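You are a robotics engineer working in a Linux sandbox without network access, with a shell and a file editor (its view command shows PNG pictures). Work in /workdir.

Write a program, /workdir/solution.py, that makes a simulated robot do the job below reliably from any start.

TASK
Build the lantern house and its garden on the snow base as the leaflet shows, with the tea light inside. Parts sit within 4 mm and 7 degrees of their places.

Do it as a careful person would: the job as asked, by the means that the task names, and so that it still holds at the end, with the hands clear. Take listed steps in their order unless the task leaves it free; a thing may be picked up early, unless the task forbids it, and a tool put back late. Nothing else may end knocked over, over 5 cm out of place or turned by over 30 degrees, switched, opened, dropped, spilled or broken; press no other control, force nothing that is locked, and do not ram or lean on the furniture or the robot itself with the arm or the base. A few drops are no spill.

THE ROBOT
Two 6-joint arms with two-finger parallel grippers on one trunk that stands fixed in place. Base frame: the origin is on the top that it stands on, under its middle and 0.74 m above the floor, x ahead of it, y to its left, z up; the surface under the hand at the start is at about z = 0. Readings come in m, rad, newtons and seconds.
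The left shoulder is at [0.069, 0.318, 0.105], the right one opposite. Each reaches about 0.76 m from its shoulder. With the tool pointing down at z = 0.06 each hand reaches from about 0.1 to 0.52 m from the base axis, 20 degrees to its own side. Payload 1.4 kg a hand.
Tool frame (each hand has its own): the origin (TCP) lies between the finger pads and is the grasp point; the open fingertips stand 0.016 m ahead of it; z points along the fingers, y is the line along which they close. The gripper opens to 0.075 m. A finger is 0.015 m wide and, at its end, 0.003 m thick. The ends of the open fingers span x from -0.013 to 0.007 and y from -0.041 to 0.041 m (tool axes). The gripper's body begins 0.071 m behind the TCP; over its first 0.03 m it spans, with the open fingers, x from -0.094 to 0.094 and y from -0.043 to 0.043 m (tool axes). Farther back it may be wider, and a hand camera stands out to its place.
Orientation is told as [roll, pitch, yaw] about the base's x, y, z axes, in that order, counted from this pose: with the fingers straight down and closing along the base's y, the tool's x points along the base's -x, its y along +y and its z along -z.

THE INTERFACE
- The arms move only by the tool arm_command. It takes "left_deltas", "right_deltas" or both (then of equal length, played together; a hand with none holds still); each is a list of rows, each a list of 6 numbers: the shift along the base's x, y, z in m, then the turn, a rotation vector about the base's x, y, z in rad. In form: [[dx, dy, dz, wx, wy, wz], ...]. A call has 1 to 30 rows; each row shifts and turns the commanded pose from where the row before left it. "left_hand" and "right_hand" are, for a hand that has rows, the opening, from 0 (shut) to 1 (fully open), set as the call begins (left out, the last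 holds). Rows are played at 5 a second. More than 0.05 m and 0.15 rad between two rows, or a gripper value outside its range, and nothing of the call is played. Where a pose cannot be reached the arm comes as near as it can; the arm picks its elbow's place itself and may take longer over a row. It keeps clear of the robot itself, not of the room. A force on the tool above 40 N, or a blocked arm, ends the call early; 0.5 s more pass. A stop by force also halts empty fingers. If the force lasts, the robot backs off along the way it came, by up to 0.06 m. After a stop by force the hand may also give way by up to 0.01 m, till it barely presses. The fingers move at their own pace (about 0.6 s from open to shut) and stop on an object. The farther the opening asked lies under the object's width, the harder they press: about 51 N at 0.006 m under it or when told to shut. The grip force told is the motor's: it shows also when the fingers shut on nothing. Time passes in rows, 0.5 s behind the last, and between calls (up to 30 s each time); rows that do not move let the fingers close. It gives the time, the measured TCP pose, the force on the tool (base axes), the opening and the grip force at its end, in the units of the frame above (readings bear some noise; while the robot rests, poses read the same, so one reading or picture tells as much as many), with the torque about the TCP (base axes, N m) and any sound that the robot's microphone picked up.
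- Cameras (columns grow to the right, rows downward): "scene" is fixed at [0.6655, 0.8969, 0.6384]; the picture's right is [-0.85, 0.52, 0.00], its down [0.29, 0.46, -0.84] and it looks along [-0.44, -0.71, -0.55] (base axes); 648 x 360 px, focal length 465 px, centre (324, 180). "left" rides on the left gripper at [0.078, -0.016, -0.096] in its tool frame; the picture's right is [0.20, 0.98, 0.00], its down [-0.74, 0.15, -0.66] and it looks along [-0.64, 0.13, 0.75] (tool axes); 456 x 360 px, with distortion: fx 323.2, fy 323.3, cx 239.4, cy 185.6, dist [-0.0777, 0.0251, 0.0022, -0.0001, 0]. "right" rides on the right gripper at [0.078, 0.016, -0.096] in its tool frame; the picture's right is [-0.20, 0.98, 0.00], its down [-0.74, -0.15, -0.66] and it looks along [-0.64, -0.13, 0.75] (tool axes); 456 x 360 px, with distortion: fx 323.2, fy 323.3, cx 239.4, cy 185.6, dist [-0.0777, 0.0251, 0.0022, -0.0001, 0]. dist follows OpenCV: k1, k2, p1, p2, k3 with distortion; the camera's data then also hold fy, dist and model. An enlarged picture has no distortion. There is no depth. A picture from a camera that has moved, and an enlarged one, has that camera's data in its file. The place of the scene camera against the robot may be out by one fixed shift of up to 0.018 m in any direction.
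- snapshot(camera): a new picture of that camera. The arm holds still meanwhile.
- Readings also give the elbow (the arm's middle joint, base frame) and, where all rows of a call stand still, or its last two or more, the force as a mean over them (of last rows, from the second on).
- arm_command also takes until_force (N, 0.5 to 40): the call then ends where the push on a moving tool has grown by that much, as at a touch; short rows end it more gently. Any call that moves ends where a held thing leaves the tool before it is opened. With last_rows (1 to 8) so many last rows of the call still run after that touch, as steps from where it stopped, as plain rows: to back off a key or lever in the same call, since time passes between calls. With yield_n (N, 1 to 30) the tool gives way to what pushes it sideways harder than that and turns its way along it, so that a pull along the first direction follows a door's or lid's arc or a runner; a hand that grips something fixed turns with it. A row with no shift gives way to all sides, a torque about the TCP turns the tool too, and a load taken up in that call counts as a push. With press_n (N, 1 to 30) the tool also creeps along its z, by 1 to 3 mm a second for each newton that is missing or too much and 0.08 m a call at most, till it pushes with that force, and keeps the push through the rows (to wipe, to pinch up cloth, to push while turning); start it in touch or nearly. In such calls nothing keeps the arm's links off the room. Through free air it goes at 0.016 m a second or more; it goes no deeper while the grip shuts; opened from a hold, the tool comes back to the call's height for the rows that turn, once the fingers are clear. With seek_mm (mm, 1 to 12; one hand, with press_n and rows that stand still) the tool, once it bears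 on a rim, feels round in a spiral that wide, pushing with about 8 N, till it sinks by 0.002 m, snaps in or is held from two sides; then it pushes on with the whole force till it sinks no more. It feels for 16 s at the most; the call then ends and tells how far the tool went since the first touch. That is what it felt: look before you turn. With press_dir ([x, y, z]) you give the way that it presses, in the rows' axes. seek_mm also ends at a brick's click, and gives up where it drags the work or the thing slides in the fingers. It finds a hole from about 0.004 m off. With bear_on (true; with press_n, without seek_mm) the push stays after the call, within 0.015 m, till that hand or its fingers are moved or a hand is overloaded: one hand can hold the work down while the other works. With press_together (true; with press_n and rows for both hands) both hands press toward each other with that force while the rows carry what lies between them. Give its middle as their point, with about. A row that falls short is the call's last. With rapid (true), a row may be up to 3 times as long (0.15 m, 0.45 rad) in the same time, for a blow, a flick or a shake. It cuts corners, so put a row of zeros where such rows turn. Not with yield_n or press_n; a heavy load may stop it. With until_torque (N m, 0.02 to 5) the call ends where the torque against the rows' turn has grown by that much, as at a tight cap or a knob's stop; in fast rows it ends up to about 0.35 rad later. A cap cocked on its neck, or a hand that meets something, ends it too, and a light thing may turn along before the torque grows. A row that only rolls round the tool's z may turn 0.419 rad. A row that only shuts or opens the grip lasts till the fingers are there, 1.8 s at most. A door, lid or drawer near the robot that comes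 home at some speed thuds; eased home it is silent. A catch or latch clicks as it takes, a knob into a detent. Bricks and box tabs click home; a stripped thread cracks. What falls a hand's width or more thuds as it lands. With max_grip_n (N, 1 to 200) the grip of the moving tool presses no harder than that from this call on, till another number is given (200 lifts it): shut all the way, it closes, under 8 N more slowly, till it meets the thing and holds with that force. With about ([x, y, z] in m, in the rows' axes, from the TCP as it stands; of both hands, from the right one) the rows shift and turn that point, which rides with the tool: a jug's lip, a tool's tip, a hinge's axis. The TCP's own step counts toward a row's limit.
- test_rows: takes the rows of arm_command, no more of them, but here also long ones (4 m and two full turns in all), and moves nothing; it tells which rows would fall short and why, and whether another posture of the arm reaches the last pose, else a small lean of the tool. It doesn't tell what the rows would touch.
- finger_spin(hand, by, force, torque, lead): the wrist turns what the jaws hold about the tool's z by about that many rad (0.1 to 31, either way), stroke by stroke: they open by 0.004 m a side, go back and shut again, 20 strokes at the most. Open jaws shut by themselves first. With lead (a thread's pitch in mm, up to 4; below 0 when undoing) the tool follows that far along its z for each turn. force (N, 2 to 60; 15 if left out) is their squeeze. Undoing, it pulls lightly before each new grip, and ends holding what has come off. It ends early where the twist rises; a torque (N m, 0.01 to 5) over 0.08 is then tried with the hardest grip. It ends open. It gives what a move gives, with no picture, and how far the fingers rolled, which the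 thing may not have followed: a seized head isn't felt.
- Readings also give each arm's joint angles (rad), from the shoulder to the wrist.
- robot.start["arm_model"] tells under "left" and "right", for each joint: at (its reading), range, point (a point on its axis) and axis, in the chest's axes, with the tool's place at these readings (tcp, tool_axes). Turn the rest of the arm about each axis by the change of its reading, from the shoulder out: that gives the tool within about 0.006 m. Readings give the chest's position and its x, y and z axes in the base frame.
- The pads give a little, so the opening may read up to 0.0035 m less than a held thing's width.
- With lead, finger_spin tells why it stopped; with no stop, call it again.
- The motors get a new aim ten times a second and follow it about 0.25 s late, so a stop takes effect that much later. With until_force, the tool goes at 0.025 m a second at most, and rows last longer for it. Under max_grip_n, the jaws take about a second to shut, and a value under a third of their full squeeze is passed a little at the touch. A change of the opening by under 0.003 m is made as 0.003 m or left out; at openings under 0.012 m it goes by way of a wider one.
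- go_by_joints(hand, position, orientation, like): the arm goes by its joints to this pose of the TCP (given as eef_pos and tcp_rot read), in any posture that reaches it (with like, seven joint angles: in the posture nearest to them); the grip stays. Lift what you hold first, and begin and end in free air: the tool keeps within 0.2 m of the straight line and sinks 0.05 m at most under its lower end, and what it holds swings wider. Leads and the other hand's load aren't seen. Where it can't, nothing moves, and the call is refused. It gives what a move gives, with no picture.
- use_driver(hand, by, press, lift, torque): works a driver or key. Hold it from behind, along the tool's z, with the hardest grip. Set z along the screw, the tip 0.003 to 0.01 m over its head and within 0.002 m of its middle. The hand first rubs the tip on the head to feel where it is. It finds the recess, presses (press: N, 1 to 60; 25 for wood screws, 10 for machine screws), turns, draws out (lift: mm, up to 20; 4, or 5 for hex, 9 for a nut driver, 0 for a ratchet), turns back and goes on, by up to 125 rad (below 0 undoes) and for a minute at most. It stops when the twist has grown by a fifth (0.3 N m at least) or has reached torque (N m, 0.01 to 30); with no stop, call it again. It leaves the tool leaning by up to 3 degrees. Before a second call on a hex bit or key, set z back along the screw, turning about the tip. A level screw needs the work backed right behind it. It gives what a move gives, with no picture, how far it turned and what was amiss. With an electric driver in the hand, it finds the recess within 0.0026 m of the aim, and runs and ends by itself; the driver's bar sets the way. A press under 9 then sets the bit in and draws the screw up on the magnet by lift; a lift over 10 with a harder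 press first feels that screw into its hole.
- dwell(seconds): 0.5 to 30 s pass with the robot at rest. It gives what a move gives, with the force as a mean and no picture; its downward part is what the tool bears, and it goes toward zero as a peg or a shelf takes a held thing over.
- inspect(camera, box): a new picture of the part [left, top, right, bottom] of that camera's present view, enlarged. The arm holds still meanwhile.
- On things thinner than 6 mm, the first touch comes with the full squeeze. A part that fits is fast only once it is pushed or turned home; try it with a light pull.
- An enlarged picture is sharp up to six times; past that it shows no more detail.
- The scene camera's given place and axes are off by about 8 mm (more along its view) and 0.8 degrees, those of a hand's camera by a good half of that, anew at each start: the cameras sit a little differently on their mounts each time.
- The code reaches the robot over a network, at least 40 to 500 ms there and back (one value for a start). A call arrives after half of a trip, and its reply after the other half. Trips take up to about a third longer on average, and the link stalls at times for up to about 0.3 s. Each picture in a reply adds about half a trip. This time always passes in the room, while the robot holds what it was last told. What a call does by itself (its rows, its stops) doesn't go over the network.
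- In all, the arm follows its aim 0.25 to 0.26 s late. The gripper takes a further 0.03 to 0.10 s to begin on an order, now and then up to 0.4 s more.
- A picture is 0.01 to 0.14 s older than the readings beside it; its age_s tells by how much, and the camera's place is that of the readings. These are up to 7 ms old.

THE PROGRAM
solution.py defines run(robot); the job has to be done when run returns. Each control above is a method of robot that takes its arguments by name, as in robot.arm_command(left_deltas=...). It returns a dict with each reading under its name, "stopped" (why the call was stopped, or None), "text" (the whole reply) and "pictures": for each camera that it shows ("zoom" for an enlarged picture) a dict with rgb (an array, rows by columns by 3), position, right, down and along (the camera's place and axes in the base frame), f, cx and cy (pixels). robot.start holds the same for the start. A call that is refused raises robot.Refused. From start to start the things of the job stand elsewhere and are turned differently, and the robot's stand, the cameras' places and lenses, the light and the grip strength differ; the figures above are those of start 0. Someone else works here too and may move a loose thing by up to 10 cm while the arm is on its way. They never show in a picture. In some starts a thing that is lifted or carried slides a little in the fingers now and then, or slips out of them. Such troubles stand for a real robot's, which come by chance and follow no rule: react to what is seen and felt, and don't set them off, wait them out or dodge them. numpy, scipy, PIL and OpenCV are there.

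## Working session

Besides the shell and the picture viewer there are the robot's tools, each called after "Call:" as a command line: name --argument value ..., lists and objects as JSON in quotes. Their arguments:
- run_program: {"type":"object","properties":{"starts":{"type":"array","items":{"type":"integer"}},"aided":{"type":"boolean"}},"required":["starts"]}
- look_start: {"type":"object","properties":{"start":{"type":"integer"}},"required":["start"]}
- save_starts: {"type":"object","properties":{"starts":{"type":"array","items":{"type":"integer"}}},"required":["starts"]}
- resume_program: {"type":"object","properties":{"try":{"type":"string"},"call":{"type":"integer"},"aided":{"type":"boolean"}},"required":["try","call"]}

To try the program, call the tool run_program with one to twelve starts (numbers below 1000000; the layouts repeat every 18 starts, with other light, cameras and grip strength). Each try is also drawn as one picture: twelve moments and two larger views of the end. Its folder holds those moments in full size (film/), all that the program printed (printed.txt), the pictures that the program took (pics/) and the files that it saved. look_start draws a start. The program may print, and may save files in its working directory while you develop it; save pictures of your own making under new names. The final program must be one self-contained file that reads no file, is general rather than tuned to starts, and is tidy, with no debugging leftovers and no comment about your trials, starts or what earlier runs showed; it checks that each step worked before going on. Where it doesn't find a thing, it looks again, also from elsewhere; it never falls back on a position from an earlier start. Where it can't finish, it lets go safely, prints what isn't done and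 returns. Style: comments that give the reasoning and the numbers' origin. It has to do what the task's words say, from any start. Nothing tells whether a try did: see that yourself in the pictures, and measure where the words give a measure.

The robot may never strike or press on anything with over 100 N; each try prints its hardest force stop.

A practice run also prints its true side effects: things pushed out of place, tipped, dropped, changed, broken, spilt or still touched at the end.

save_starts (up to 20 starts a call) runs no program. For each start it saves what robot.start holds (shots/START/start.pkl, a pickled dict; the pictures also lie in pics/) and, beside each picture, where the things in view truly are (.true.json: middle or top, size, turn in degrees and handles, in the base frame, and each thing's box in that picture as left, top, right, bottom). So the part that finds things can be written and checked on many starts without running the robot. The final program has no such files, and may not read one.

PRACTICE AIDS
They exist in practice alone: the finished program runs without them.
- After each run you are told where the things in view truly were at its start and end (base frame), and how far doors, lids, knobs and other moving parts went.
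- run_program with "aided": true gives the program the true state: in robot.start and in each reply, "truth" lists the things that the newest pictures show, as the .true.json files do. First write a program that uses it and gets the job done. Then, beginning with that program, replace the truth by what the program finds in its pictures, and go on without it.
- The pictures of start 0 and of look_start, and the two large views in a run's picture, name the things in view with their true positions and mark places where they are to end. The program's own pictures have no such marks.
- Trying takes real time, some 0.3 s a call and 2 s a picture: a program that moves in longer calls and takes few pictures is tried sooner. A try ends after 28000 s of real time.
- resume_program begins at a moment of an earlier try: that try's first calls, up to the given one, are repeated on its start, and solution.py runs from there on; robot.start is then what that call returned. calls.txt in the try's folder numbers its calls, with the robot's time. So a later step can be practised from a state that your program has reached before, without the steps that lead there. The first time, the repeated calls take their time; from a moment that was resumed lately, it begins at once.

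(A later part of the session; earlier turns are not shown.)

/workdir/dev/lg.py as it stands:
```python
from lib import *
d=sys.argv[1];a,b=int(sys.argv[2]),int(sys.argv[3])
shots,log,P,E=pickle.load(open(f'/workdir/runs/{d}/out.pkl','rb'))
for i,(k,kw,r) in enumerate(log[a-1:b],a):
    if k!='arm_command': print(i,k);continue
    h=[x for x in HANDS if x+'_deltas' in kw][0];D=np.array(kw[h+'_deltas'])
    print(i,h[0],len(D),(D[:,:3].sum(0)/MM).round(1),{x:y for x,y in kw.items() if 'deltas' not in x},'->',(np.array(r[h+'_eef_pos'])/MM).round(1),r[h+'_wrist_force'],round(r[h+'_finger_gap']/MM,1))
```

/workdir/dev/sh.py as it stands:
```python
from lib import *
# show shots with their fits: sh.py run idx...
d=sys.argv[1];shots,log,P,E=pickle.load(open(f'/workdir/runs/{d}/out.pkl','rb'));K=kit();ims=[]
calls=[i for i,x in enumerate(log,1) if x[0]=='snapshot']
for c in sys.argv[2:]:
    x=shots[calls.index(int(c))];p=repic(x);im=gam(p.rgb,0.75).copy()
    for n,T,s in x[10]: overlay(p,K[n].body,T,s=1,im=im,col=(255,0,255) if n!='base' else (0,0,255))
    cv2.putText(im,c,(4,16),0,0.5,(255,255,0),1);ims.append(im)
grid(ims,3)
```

Call:
resume_program --try "026_start1" --call 283 --aided true

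```text
start 1: the program ran to its end; ended at 1192 s after 132 calls; force stops 0; side effects: none; picture: runs/028_start1/film.png
truly, at the start (base frame, m): snow base middle [0.281, -0.147, 0.01], turned -85.0 degrees; battery tea light middle [0.246, -0.409, 0.019], turned 32.0 degrees; red door gable middle [0.338, 0.096, 0.066], turned -90.0 degrees; white back gable middle [0.393, 0.097, 0.066], turned -90.0 degrees; side wall middle [0.228, 0.096, 0.043], turned -90.0 degrees; side wall middle [0.283, 0.096, 0.043], turned -90.0 degrees; picket fence middle [0.173, 0.095, 0.029], turned -90.0 degrees; grey roof middle [0.455, -0.2, 0.04], turned 87.0 degrees; orange chimney middle [0.102, -0.104, 0.021], turned -180.0 degrees; tall fir tree middle [0.471, -0.489, 0.055], turned -111.0 degrees; small fir tree middle [0.2, -0.343, 0.038], turned 96.0 degrees; wooden snowman middle [0.292, -0.555, 0.038], turned -66.0 degrees; star post middle [0.422, -0.41, 0.063], turned -84.0 degrees; black top hat middle [0.188, -0.495, 0.009], turned 141.0 degrees; wall block middle [0.288, 0.096, 0.008], turned -90.0 degrees; garden block middle [0.419, -0.376, 0.008], turned -84.0 degrees
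truly, at the end (base frame, m): snow base middle [0.281, -0.147, 0.01], turned -85.0 degrees; red door gable middle [0.253, -0.144, 0.07], turned -85.0 degrees; side wall middle [0.292, -0.098, 0.047], turned -175.0 degrees; picket fence middle [0.208, -0.075, 0.033], turned -85.0 degrees; grey roof middle [0.292, -0.141, 0.113], turned 95.0 degrees; orange chimney middle [0.292, -0.141, 0.162], turned 153.0 degrees; tall fir tree middle [0.317, -0.045, 0.065], turned -104.0 degrees; small fir tree middle [0.34, -0.236, 0.048], turned 122.0 degrees; wooden snowman middle [0.25, -0.242, 0.048], turned -84.0 degrees; star post middle [0.254, -0.051, 0.067], turned 95.0 degrees; black top hat middle [0.251, -0.242, 0.086], turned 126.0 degrees
 [0.1 0.  0.2]
  grip [-0.  -0.6  0.7 -0.2 -0.3  0.1] gap 4.1 5.0
   track base  0.86 173 [-3.   1.  -0.6] [ 0.4  0.1 -0.4]
   track fence  0.77 72 [-0.3 -0.1 -0. ] [ 0.1 -0.1 -0. ]
# mark over fence 371
   track base  0.89 155 [-0.1  0.7 -0.1] [ 0.1  0.1 -0.1]
   track fence WIDE 0.76 76 [0.4 0.2 1.2] [-1.   2.6 -0.1]
   dab [-0.1  0.1 -0. ] [ 1.1 -0.4 -3.9] [0.9 1.  0.9]
     on [ 1.4 -0.1 -7. ] [ 0.  -1.3  1.2]
   track base  0.81 131 [ 0.4 -0.1 -0.1] [ 0.   0.1 -0.1]
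   track fence  0.71 54 [ 0.1 -0.1  0. ] [-0.1  0.  -0.1]
   home [ 1.5 -0.6  2.3] [ 0.  -1.3  1.2]
   track base  0.72 218 [ 0.1 -0.3  0.6] [ 0.1 -0.  -0. ]
   track fence  0.78 123 [0.3 0.1 0.2] [0.1 2.3 0.4]
   sits True [ 0.   1.2  0.2 -2.3  0.3  0.4]
  TRUE [-0.  1.  0.] foot 0.011 tilt 0 yaw 0 base [0.281, -0.147] -85.0
# mark hat 381
  plan right 1.4 0 0 
   track hat  0.88 84 [-1.4  1.  -0.1] [-0.1  0.3 -0. ]
  plan right 1.4 0 0 
   track hat  0.88 75 [ 0.9  1.1 -0.1] [-0. -0.  0.]
  grip [-0.3 -0.2  0.4 -0.3 -0.2  0.1] gap 17.0 19.0
   track base  0.85 249 [ 3.  -0.3  0.3] [-0.4 -0.4  0.7]
   track snowman  0.63 88 [ 0.7 -0.6  0.2] [ 0.1  0.2 -0. ]
   track hat  0.64 23 [-0.9 -0.  -0.4] [ 0.3 -0.1  0. ]
# mark over hat 392
   track base  0.85 236 [-0.2 -0.4  0.3] [-0.1 -0.1 -0.1]
   track snowman  0.7 90 [-0.2  0.  -0.3] [0.  0.2 0. ]
   track hat  0.69 24 [ 0. -0.  0.] [ 0. -0.  0.]
   dab [ 0.  -0.1  0. ] [ 0.3 -3.3 -0.8] [ 0.3 -0.8  4.5]
   track base  0.85 232 [0.2 0.1 0.1] [-0. -0.  0.]
   track snowman  0.73 93 [ 0.1  0.1 -0.2] [0.1 0.1 0.1]
   track hat  0.63 22 [-0. -0. -0.] [ 0. -0.  0.]
   dab [-0.   0.2 -0.4] [ 0.8 -2.8 -0.6] [-0.2 -0.2  3.9]
   track base  0.84 234 [-0.1 -0.1  0.1] [-0.  0. -0.]
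   track snowman  0.66 85 [-0.1  0.  -0.1] [0.1 0.1 0. ]
   track hat  0.63 22 [0. 0. 0.] [ 0. -0. -0.]
   dab [-0.   0.2 -0.4] [ 1.3 -3.3 -5.3] [ 0.   0.1 -0.3]
     on [ 0.4 -1.1 -9.8] [0.2 0.  0.5]
     on [ 0.9 -2.  -9.8] [0.  0.  2.8]
   track base  0.86 221 [ 0.2 -0.3  0. ] [ 0.   0.  -0.1]
   track snowman  0.62 74 [-1.5 -0.3 -0.4] [ 0.1 -0.4  0. ]
   track hat  0.57 20 [ 0. -0.  0.] [ 0. -0.  0.]
   home [ 0.2 -0.6 -0. ] [0.  0.  2.8]
     back [ 0.7 -1.4 -0. ]
   track base  0.83 231 [ 0.1  1.  -0.2] [-0.   0.  -0.1]
   track snowman  0.65 75 [2.2 0.4 0.3] [0.  0.2 0. ]
   track hat  0.87 74 [ 0.8 -0.  -0.3] [-0.1  0.6 -0. ]
   sits True [-0.1 -0.9 -0.3  0.6  0.1  0. ]
  TRUE [-1.  0.  0.] foot 0.076 tilt 2 yaw -149 base [0.281, -0.147] -85.0
cpu 57 calls 415 pics 36
```

```bash
cd /workdir; sed -n '/mark tall/,/mark fence/p' runs/028_start1/printed.txt | grep -v 'track base'
```

```text
# mark tall tree 283
  plan right 3.9 0 15 
   track tall tree  0.91 160 [-1.4  2.6 -1.8] [ 0.2  0.1 -0.1]
  plan right 3.9 0 15 
   track tall tree  0.69 107 [-0.6  1.3  0.2] [-0.2  0.2  0. ]
  grip [-0.5  0.3  0.  -0.4 -0.4  0.1] gap 41.8 44.0
   track tall tree  0.55 49 [0.2 0.1 0.5] [ 0.6 -0.2  0. ]
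# mark over tall tree 294
   track tall tree  0.6 53 [0. 0. 0.] [ 0. -0.  0.]
   dab [ 0.  0. -0.] [-0.9 -0.2 -5.6] [-0.1  0.5  0.3]
     on [ -0.8  -0.1 -10.2] [-0.7 -1.3 -0.2]
     on [ -0.9  -0.  -10.3] [0.8 1.4 1.7]
   track tall tree  0.52 43 [ 0.1 -0.   0.1] [-0.1 -0.1 -0. ]
   home [-0.3  0.  -0.6] [0.8 1.4 1.7]
   track tall tree  0.4 67 [0.2 0.1 0.1] [-0.3  0.1  0. ]
   sits True [-0.4 -0.3  0.1  0.3 -0.2  0. ]
  TRUE [-0. -0.  0.] foot 0.01 tilt 0 yaw -19 base [0.281, -0.147] -85.0
# mark small tree 305
  plan right 1.1 0 5 
   track small tree  0.85 121 [ 4.2 -1.6 -0.8] [-0.3 -0.3  0. ]
  plan right 1.0 0 10 
   track small tree  0.84 112 [-1.1  0.5 -0.3] [-0.2  0.   0. ]
  grip [ 0.9 -0.3 -0.2 -0.  -0.1  0.2] gap 30.7 33.0
   track small tree  0.82 83 [ 0.7  0.2 -1.1] [0.9 0.3 0. ]
# mark over small tree 317
   track small tree  0.79 80 [ 0.1  0.  -0.1] [-0.   0.1 -0. ]
   dab [ 0. -0. -0.] [-0.7 -1.6 -0.6] [ 0.2 -0.3  2.7]
   dab [ 0.2  0.1 -0.3] [-0.1 -0.1 -4.8] [1.6 0.2 0.2]
     on [  0.5   0.4 -10.6] [0.7 0.5 0.4]
     on [ -0.1   0.1 -10.7] [0.4 0.5 2.2]
   track small tree  0.8 81 [ 0.1  0.  -0. ] [-0.  0. -0.]
   home [-0.1  0.1 -0.1] [0.4 0.5 2.2]
   track small tree  0.75 103 [ 0.2 -0.3 -0.6] [-0.3  0.1 -0. ]
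   sits True [-0.2  0.2 -0.6  0.2 -0.3 -0. ]
  TRUE [-1.  1.  1.] foot 0.01 tilt 0 yaw -153 base [0.281, -0.147] -85.0
# mark snowman 329
   track snowman  0.32 55 [-0.9 -1.  -0.5] [-0.  0. -1.]
the snowman is not where it was; trying again
   track snowman  0.31 58 [-1.7 -0.5 -0.8] [ 0.  0. -0.]
find snowman 0.33 0.27 [-0.    -0.002 -0.003]
   track snowman  0.74 133 [1.7 2.  0.1] [-0.2  0.2 -0.7]
   face 0 -68 3.0
  plan right 0.4 0 -5 
   track snowman  0.81 136 [ 0.9  0.6 -0.8] [-0.  -0.  -0.2]
  plan right 0.4 0 -5 
   track snowman  0.84 142 [-1.  -0.  -0.5] [-0.   0.1  0. ]
  grip [ 0.3 -0.2  1.1 -0.2 -0.1  0.2] gap 34.4 36.0
   track snowman  0.68 79 [ 0.9 -0.  -0.6] [ 0.1  0.1 -0. ]
# mark over snowman 348
   track snowman  0.58 65 [-0. -0. -0.] [ 0. -0. -0.]
   dab [ 0.  -0.1 -0. ] [-0.  -0.8 -5. ] [0.5 0.5 0.8]
     on [-0.1 -0.5 -9.7] [0.  0.2 0.6]
     on [-0.8 -0.3 -9.9] [-0.3 -0.1  3.5]
   track snowman  0.62 68 [-0.1 -0.   0.1] [-0.1 -0.2  0. ]
   home [-0.3  0.1  1.3] [-0.3 -0.1  3.5]
   track snowman  0.82 142 [ 0.6 -0.5 -0.3] [ 0.2  0.2 -0.3]
   face 1 -85 4.4
   track snowman  0.84 144 [-0.2  0.1 -0.2] [ 0.   0.4 -0.3]
   sits True [ 0.7  0.8 -0.5 -0.7  0.3  0.4]
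  TRUE [-0.  1.  0.] foot 0.01 tilt 0 yaw 0 base [0.281, -0.147] -85.0
# mark fence 360
```

View /workdir/runs/028_start1/film.png

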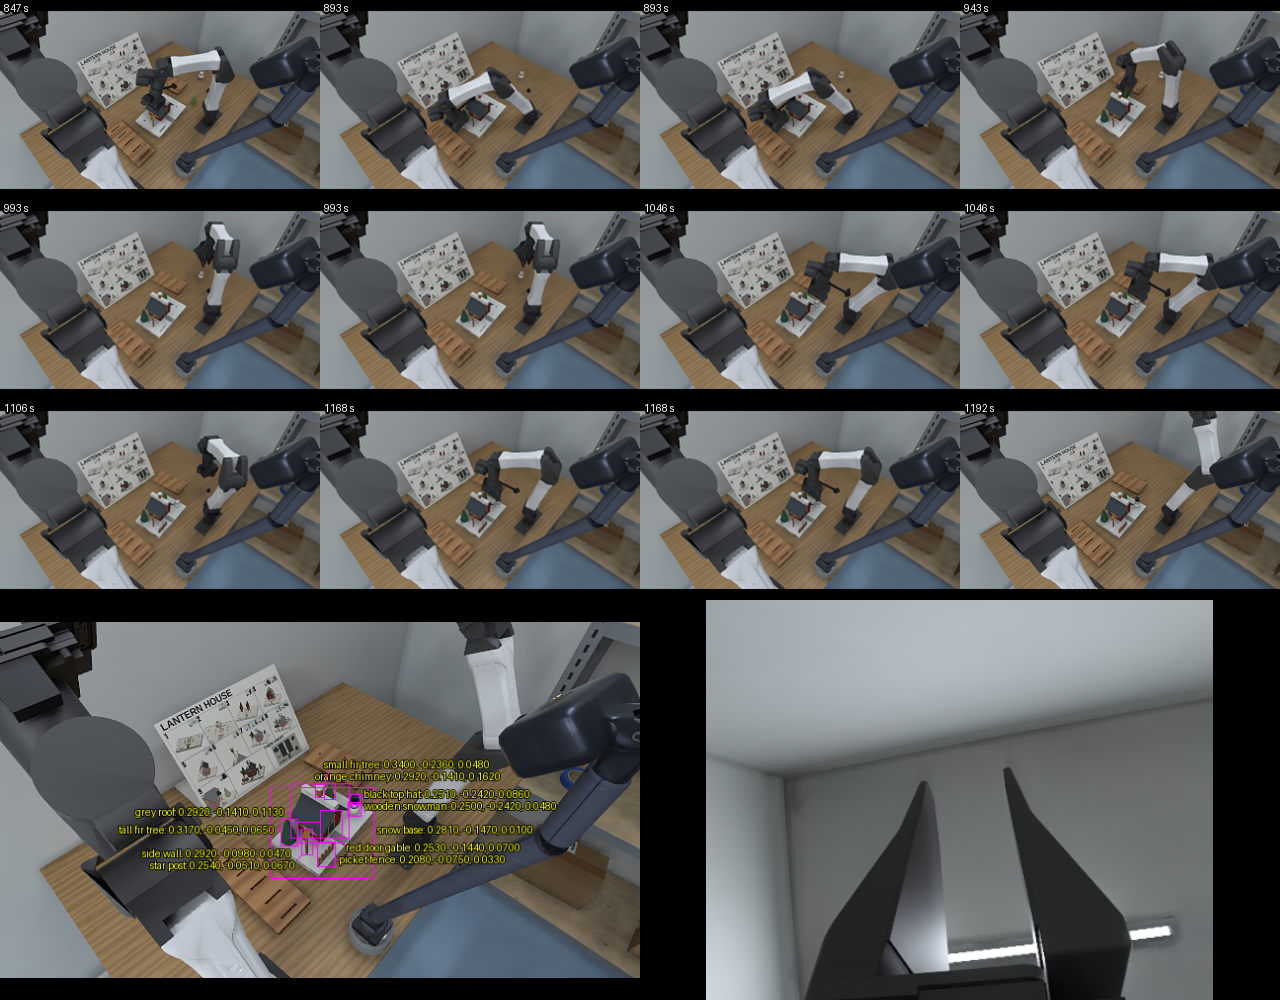

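```bash
cd /workdir; python dev/lg.py 028_start1 329 340 | grep snap; python dev/lg.py 028_start1 300 305 | grep snap; python dev/sh.py 028_start1 305 331 333 335 337 393
```

```text
329 snapshot
331 snapshot
333 snapshot
335 snapshot
337 snapshot
339 snapshot
301 snapshot
305 snapshotTraceback (most recent call last):
  File "/workdir/dev/sh.py", line 6, in <module>
    x=shots[calls.index(int(c))];p=repic(x);im=gam(p.rgb,0.75).copy()
            ~~~~~~~~~~~^^^^^^^^
ValueError: 393 is not in list
```

```bash
cd /workdir; python dev/sh.py 028_start1 305 331 333 335 337 392
```

```text
(no output)
```

View /tmp/m0.png

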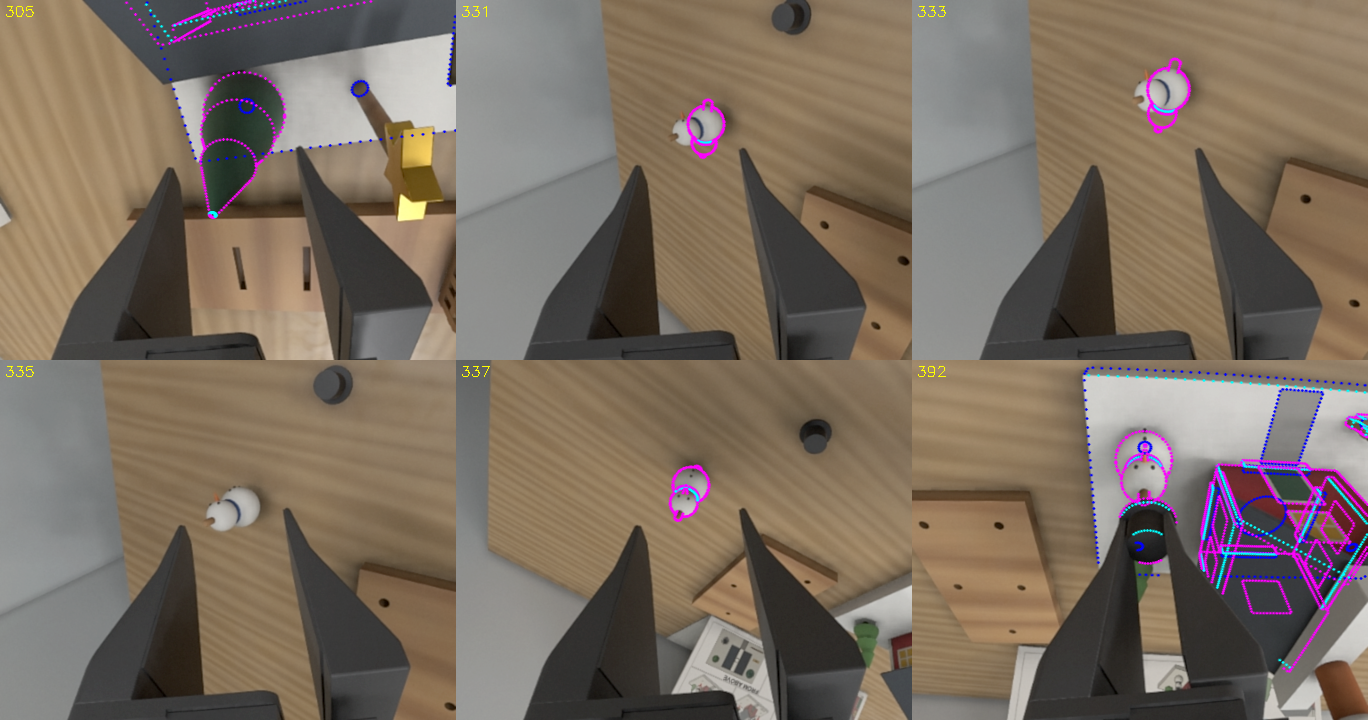

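```bash
cd /workdir; ls; ls dev src runs | head -100; wc -l src/*.py; cat dev/build.sh; cat dev/e7.py
```

```text
dev
pics
runs
shots
solution.py
src
start0
dev:
a3.py
a4.py
a5.py
a6.py
a7.py
blob.py
build.sh
c1.py
common.py
core0.py
d1.py
d2.py
d3.py
draw_layouts.py
e1.py
e2.py
e3.py
e4.py
e5.py
e6.py
e7.py
e8.py
e9.py
ed.py
exp_common.py
fake.py
jl.py
kin0.py
layouts.py
leaf.py
lg.py
lib.py
m1.py
m2.py
m3.py
m4.py
m5.py
off.py
old_solution_e5.py
p1.py
parts.py
r1.py
s1.py
s2.py
sh.py
shapes0.py
t1.py
t10.py
t11.py
t12.py
t13.py
t2.py
t3.py
t4.py
t5.py
t6.py
t7.py
t8.py
t9.py
tr.py
v.py
vlib.py
w.py
xlib.py

runs:
002_start0
003_start11
003_start12
003_start26
003_start8
004_start2
005_start13
006_start15
006_start17
007_start14
007_start8
008_start0
008_start1
008_start3
008_start5
009_start0
009_start11
009_start2
009_start5
010_start0
010_start1
010_start2
010_start3
010_start4
010_start5
010_start6
010_start7
010_start8
011_start10
011_start11
011_start12
011_start13
011_start14
  110 src/a_geom.py
   68 src/b_kin.py
  231 src/c_solid.py
  220 src/d_kit.py
   60 src/d_tool.py
  259 src/e_vision.py
  217 src/f_arm.py
  114 src/g_plan.py
  270 src/h_scene.py
   78 src/i_grasp.py
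  316 src/j_job.py
 1943 total
#!/bin/bash
cd /workdir; cat src/*.py "$@" > solution.py; python -c "import ast;ast.parse(open('/workdir/solution.py').read())"; wc -l solution.py
def body(sc):
    if 'BLOB' in globals():
        for t in sc.things.values():
            if t.grips and t.at_home: print(t.name,end='');sc.robot.judge(sc,t)
    sc.build()
def run(robot): harness(robot,body)
```

```bash
cd /workdir; cat src/j_job.py
```

```text
# ---------------------------------------------------------------- seating a part

# A chamfer of 1.2 mm leads a tab or peg in, and the hand lands to about 0.7 mm. A picture tells a seat's place as well
# as that across the line of sight, but worse along it. So a part is dabbed onto its seat, each time where the mouth is
# now likeliest to be, till it sinks; the height at which a dab is stopped tells what the picture could not.
LEAD_IN, ACROSS_SIGHT, ALONG_SIGHT, TOUCH = 1.2 * MM, 0.7 * MM, 2 * MM, 0.6 * MM
DAB_HEIGHT, DAB_DEPTH = 4 * MM, 5.5 * MM                 # the arm gives 2 mm a newton, so a dab that misses presses with 2 N
LEVEL = np.array([1, 1, 0])


class Seating:
    """Brings an arm's load onto its target. Places are those of the load's foot, counted from the middle of the seat's mouth."""

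    def __init__(self, job, arm, guise):
        self.job, self.arm, self.thing, self.seat, self.guise = job, arm, arm.load, arm.load.target, guise
        self.bottom = -self.seat.depth * EZ

    def tool(self, foot):
        return self.seat.pose @ pose(p=foot - self.bottom) @ self.guise @ inv(self.thing.on_host)

    def foot(self):
        return place_of(inv(self.seat.pose) @ self.thing.pose) + self.bottom

    def sight(self, first=False):
        self.job.sight_seat(self.thing, self.job.look(self.arm), first)

    def approach(self):
        """Go over the seat, and again if the picture from there shows it elsewhere."""
        for attempt in range(3):
            above = raised(self.arm, self.tool(self.bottom), self.seat.aside)
            if attempt and norm(place_of(above) - place_of(self.arm.pose)) < 8 * MM:
                break
            self.job.travel(self.arm, self.arm.reach(above)[0], rest=2)
            self.sight(first=not attempt)

    def poise(self, place):
        self.arm.follow([self.tool(place + DAB_HEIGHT * EZ)], 0.004)
        self.arm.settle(self.tool(place + DAB_HEIGHT * EZ), place_of(self.thing.on_host), 1.2 * MM)
        self.sight()

    def lower(self, place, heights, angles, firm=0):
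        """Rock the part through these heights over the place. It is expected to bear from the height `firm` down."""
        pivot, presses = place_of(self.thing.on_host), np.clip(firm - heights, 0, DAB_DEPTH)[:, None]
        sideways = self.arm.downward(pivot) @ self.seat.pose[:3, :3] * LEVEL
        self.arm.follow(rocking(self.tool(place + heights[:, None] * EZ + presses * sideways), pivot, angles), 0.004)

    def dab(self, aim, depth):
        """Touch down at the aim, and have the next landing make up for half of this one's error."""
        self.lower(aim, np.r_[[DAB_HEIGHT] * 4, np.linspace(DAB_HEIGHT, -depth, 7), [-depth] * 5],
                   [14, 11, 8, 4, 0, 0, 0, 0, 12, 14, 14, 12, 9, 5, 0, 0])
        print("   dab", (aim / MM).round(1), (self.foot() / MM).round(1), self.arm.force)
        return self.foot()

    def correct(self, aim, landed, share):
        self.arm.trim[:3] += share * self.seat.pose[:3, :3] @ ((aim - landed) * LEVEL)

    def lay(self):
        """Nothing guides a part that is only laid down, and the roof could slide along its ridge: it has to land right."""
        aim = np.zeros(3)
        for _ in range(5):
            self.poise(aim)
            landed = self.dab(aim, 0.7 * DAB_DEPTH)
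            if landed[2] < -0.5 * DAB_DEPTH:
                aim = aim + landed[2] * EZ
            elif abs(landed[0]) < 1.2 * MM or self.seat.host is None:
                return True
            else:
                self.correct(aim, landed, 0.7)

    def insert(self):
        depth, wobbly = self.seat.depth, self.seat.host.host is not None
        sight = unit(place_of(inv(self.seat.pose) @ self.arm.pose @ self.arm.mount) + self.bottom)
        mouths = RANDOM.standard_t(4, (3000, 4)) @ np.vstack([ACROSS_SIGHT * np.eye(3), ALONG_SIGHT * sight])
        nearness = np.exp(-(cdist(mouths[:500, :2], mouths[:, :2]) / LEAD_IN) ** 2)
        odds, first_place = np.ones(len(mouths)), None
        for count in range(18):
            aim = np.r_[mouths[(nearness @ odds).argmax(), :2], np.average(mouths[:, 2], weights=odds)]
            if wobbly or count % 6 == 0:
                self.poise(aim)
                first_place = place_of(self.seat.pose) if first_place is None else first_place
            landed, pressed = self.dab(aim, DAB_DEPTH), DAB_DEPTH
            while pressed < depth + 2 * MM and self.foot()[2] < aim[2] - pressed + 0.55 * DAB_DEPTH:
                pressed += DAB_DEPTH
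                self.lower(aim if wobbly else np.r_[landed[:2], aim[2]], -np.minimum(pressed - np.r_[3.6, 1.8, [0] * 6] * MM, depth + 4 * MM),
                           [10, 12, 14, 12, 9, 5, 0, 0], -depth)
                print("     on", (self.foot() / MM).round(1), self.arm.force)
            sunk = self.foot()[2] < aim[2] - 0.6 * depth
            if sunk:
                self.sight()
                print("   home", ((self.foot() - aim - self.bottom) / MM).round(1), self.arm.force)
                sunk = norm(self.foot() - aim - self.bottom) < 3.5 * MM
            drift = (place_of(self.seat.pose) - first_place) @ self.seat.pose[:3, :3] * LEVEL
            if wobbly and norm(drift) > 1.5 * MM:          # the part has dragged its host along: drag it back
                print("     back", (drift / MM).round(1))
                self.lower(self.foot() - drift, np.full(6, -3 * MM), [10, 12, 9, 5, 0, 0])
            if sunk:
                return True
            if self.foot()[2] < aim[2] - DAB_DEPTH:
                self.arm.follow([self.tool(np.r_[self.foot()[:2], aim[2] + DAB_HEIGHT])], 0.003)
            odds *= 1 - 0.8 * np.exp(-(norm(mouths[:, :2] - landed[:2]) / LEAD_IN) ** 4)
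            odds *= (1 + ((mouths[:, 2] - landed[2] - 0.3 * MM) / TOUCH) ** 2) ** (-2 / (1 + count))
            self.correct(aim, landed, 0.5)


# ---------------------------------------------------------------- building

FRONT = -EY
RELAY = 6                                                # the price of setting a part down on the way and taking it anew


class Job(Scene):
    def spare_seats(self, thing):
        """Free seats that fit the thing and, unless it stands on a tab or peg, free places on the table to lay it as it lay.

        The table's edges are not known, but it surely reaches from one thing on it to another."""
        others = [t for t in self.things.values() if t.placed and t is not thing]
        places = np.array([place_of(t.pose) for t in others if t.grips])
        seats = [seat for seat in thing.spares if norm(places - place_of(seat.pose)).min() > 0.015]
        if not thing.spares or tilt_of(thing.rest) > 1:
            ends = RANDOM.choice([place_of(t.pose) for t in others] + [arm_foot(hand) for hand in HANDS], (400, 2)) * LEVEL
            middles = ends[:, 0] + RANDOM.random((400, 1)) * (ends[:, 1] - ends[:, 0])
            room = clearance(middles[:, None] + 0.01 * EZ, np.zeros(1), self.obstacles(self.arms[0], [thing]), 0.2) - thing.body.radius
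            middles = middles[np.argsort(-np.minimum(room, 0.06) + 0.05 * norm(middles - place_of(thing.home.pose)))[:16]]
            centred = pose(p=-apply(thing.rest, thing.body.middle[None])[0] * LEVEL) @ thing.rest
            seats += [Seat(None, pose(p=middle) @ turn(2, 2.4 * k) @ centred) for k, middle in enumerate(middles)]
        return seats

    def plan(self, thing, arms):
        """The cheapest arm and hold (tool pose in the thing, width) that serve both to take the thing and to seat it.

        Where that is dear, a spare seat may become the thing's target: from there either arm can take it anew."""
        holds = {arm: Holds(arm, thing, self.obstacles(arm, [thing])) for arm in self.arms}
        taking = {arm: holds[arm].prices_at(thing.pose) for arm in arms}
        options = [(taking[arm] + holds[arm].leaving(thing.home), arm, thing.home) for arm in arms]
        if min(prices.min() for prices, _, _ in options) > 2 * RELAY:
            for seat in self.spare_seats(thing):
                onward = min((each.leaving(seat) + each.leaving(thing.home)).min() for each in holds.values())
                options += [(taking[arm] + holds[arm].leaving(seat) + RELAY + onward, arm, seat) for arm in arms]
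        prices, arm, thing.target = min(options, key=lambda option: option[0].min())
        if not np.isfinite(prices.min()):
            raise Trouble(f"no hold on the {thing.name}")
        k = np.unravel_index(prices.argmin(), prices.shape)
        print("  plan", arm.hand, round(prices[k], 1), k[0] // len(LEANS), round(LEANS[k[0] % len(LEANS)] / DEG), "RELAY" * (thing.target is not thing.home))
        return arm, holds[arm].tools[k], holds[arm].widths[k[0]]

    def sight_host(self, host, shot, frame=None):
        """Make sure of something that lies flat on the table and bears others."""
        if self.track(host, shot, [3, 3, 1.5, 0.3, 0.3, 0.7], [10, 10, 2, 0.4, 0.4, 4], frame) is False:
            host.lose()
            raise Trouble(f"the {host.name} is not where it was")

    def sight(self, thing, shot, again=False):
        """Make sure of a thing that is to be taken."""
        if not shot:
            raise Trouble(f"there is no view of the {thing.name}")
        if thing.host and not again:
            self.sight_host(thing.root, shot)
        usual = [1.5, 1.5, 1, 0.5, 0.5, 1] if again else [3, 3, 1.5, 0.7, 0.7, 3]
        if not self.track(thing, shot, usual, [6, 6, 2, 4, 4, 10]):
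            thing.lose()
            raise Trouble(f"the {thing.name} is not where it was")

    def sight_face(self, thing):
        """Find which way the snowman looks, from his likeliest front. A turn that hides his face scores nothing, and
        one that expects it where it is not scores less."""
        turns, scores = turn(2, np.arange(360) * DEG), np.zeros(360)
        for _ in range(4):
            shot = self.look_at(thing, thing.pose, side=FRONT)
            self.sight(thing, shot)
            points = apply(thing.pose @ turns, FACE).reshape(-1, 3)
            plain = [(Body(*thing.body.solids[:-1]), thing.pose, 0), *self.bodies([thing])]
            shown = shot.shows(shot.pixels(points)) & ~hidden(place_of(shot.pose), points, plain)
            like = likeness(sample(shot.tones, shot.pixels(points)).reshape(360, -1, 3), FACE_PAINTS)
            scores += ((like - 0.25) * shown.reshape(360, -1)).sum(1)
            best = sum(np.roll(scores, k) for k in range(-3, 4)).argmax()
            thing.pose, scores = thing.pose @ turns[best], np.roll(scores, -best)
            print("   face", best, round(yaw_of(thing.pose) / DEG), scores[0].round(1))
            if scores[0] > 2:
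                break
        return shot

    def take(self, thing):
        if thing.host is None:
            thing.rest = thing.rests[np.abs(tilt_of(thing.rests) - tilt_of(thing.pose)).argmin()]
        if thing.has_face and not thing.at_home:
            self.sight_face(thing)
        arm, hold, width = self.plan(thing, self.arms)
        self.sight(thing, self.look_at(thing, thing.pose, [arm], arm.reach(backed(arm, thing.pose @ hold))[0]))
        for _ in range(3):
            arm, hold, width = self.plan(thing, [arm])
            arm.set_gap(width + SPARE, 1)
            planned = thing.pose @ hold
            self.travel(arm, arm.reach(backed(arm, planned))[0], rest=2)
            self.sight(thing, self.look(arm), again=True)
            tool = thing.pose @ hold
            if norm(place_of(tool) - place_of(planned)) < 5 * MM:
                break
        else:
            raise Trouble(f"the {thing.name} does not stay put")
        try:
            arm.follow([backed(arm, tool, share) for share in (1, 0.8, 0.6, 0.45, 0.3, 0.2, 0.1, 0.05)], 0.004)
            if arm.settle(tool, FINGERTIP, 1.3 * MM) > 3 * MM:
                raise Trouble(f"the fingers do not get around the {thing.name}")
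            off = step_between(np.eye(4), inv(tool) @ arm.pose)
            arm.set_gap(0, 4)
            print("  grip", (off * np.repeat([1 / MM, 1 / DEG], 3)).round(1), "gap", round(arm.gap / MM, 1), width / MM)
            if not arm.holds(width):
                raise Trouble(f"the fingers missed the {thing.name}")
        except Trouble:
            self.let_go(arm, width)
            raise
        thing.host, thing.on_host = arm, inv(hold @ stepped(np.eye(4), off * [1, 0, 1, 0, 1, 0]))
        arm.load, arm.load_width = thing, width
        self.lift(arm, tool)

    def lift(self, arm, tool):
        clear = shift(z=LIFT) @ tool
        arm.follow([clear, *line(clear, raised(arm, tool), 0.008, 0.04)], 0.004)

    def let_go(self, arm, width):
        """Stop pushing, open the fingers where they are, and draw them back."""
        tool = arm.pose
        arm.follow([tool] * 2, 0.004)
        arm.set_gap(width + SPARE, 3)
        arm.load = None
        arm.follow([backed(arm, tool, share) for share in (0.1, 0.2, 0.3, 0.45, 0.6, 0.8, 1, 1)])

    def sight_seat(self, thing, shot, first=False):
        """See where the thing's target is and, if it is held, how it sits in the fingers."""
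        host = thing.target.host
        if host:
            self.sight_host(host.root, shot, pose(p=place_of(thing.target.pose)))
        if host and host.host:
            self.track(host, shot, [1.5, 1.5, 1, 0.5, 0.5, 0.5], [3, 3, 2, 3, 3, 2])
        if thing.host is shot.arm:
            usual = [1.5, 0.5, 1.5, 1.5, 0.6, 0.5] if first else [0.4, 0.3, 0.4, 0.3, 0.3, 0.3]
            if self.track(thing, shot, usual, [4, 1, 4, 2, 7, 2], shot.arm.pose) is False:
                self.track(thing, shot, [4, 1, 4, 2, 12, 2], [9, 1, 9, 2, 25, 2], shot.arm.pose)

    def best_guise(self, arm, seat):
        """The turn in which the arm's load is best left on the seat, or None if the arm cannot leave it there."""
        thing = arm.load
        lenient = [(body, T, margin - 3 * MM) for body, T, margin in self.obstacles(arm)]
        prices = station_prices(arm, thing, seat.pose, (seat.pose @ thing.guises @ inv(thing.on_host))[None],
                                np.array([arm.load_width]), turning_prices(thing, seat), lenient, seat.aside)[0]
        return thing.guises[prices.argmin()] if np.isfinite(prices.min()) else None

    def set_down(self, arm, seats):
        """Leave the arm's load on the first of these seats that it can reach as it is held."""
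        thing = arm.load
        for thing.target in seats:
            guise = self.best_guise(arm, thing.target)
            if guise is not None:
                break
        else:
            raise Trouble(f"the {thing.name} cannot be set down as it is held")
        seating = Seating(self, arm, guise)
        seating.approach()
        mark(self, "over " + thing.name)
        try:
            if not (seating.insert() if thing.target.depth else seating.lay()):
                raise Trouble(f"the {thing.name} does not go into its place")
        except Trouble:
            self.lift(arm, arm.pose)
            raise
        self.let_go(arm, arm.load_width)
        thing.put(thing.target.host, thing.target.pose @ guise)

    def sits(self, thing, shot):
        """Whether the picture shows the thing on its target, with a margin against the 4 mm and 7 degrees allowed."""
        self.sight_seat(thing, shot)
        seen = self.track(thing, shot, [1, 1, 1, 1, 1, 1], [3, 3, 4, 4, 4, 5])
        miss = thing.miss(thing.target)
        print("   sits", seen, (miss * np.repeat([1 / MM, 1 / DEG], 3)).round(1))
        if seen and norm(miss[:3]) < 3 * MM and norm(miss[3:]) < 5 * DEG:
            thing.on_host = thing.target.on_host             # the seat has less play than the picture has error
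            return True

    def install(self, thing):
        failures = 0
        for _ in range(9):
            try:
                self.take_stock(len(self.shots) - 1)
                if thing.host not in self.arms:
                    self.take(thing)
                arm = thing.host
                spares = self.spare_seats(thing)
                self.set_down(arm, [thing.target] + spares if failures < 2 else spares + [thing.target])
                failures = 0
                seated = self.sits(thing, self.sight_face(thing) if thing.has_face else self.look(arm))
                if not seated and not thing.has_face:
                    shot = self.look_at(thing, thing.pose)
                    seated = shot and self.sits(thing, shot)
                if seated and thing.at_home:
                    return
            except Trouble as trouble:
                print(f"{trouble}; trying again")
                failures = (failures + 1) * (thing.host in self.arms)
                for arm in self.arms:
                    if arm.load and not arm.holds(arm.load_width):
                        arm.load.lose()
                        arm.load = None
        raise Trouble(f"the {thing.name} is not in its place")

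    def build(self):
        if not self.base.found:
            self.survey()
        for thing in self.things.values():
            if thing.grips and not thing.at_home:
                mark(self, thing.name)
                self.install(thing)
                self.robot.judge(self, thing)
        for arm in self.arms:
            self.park(arm)
```

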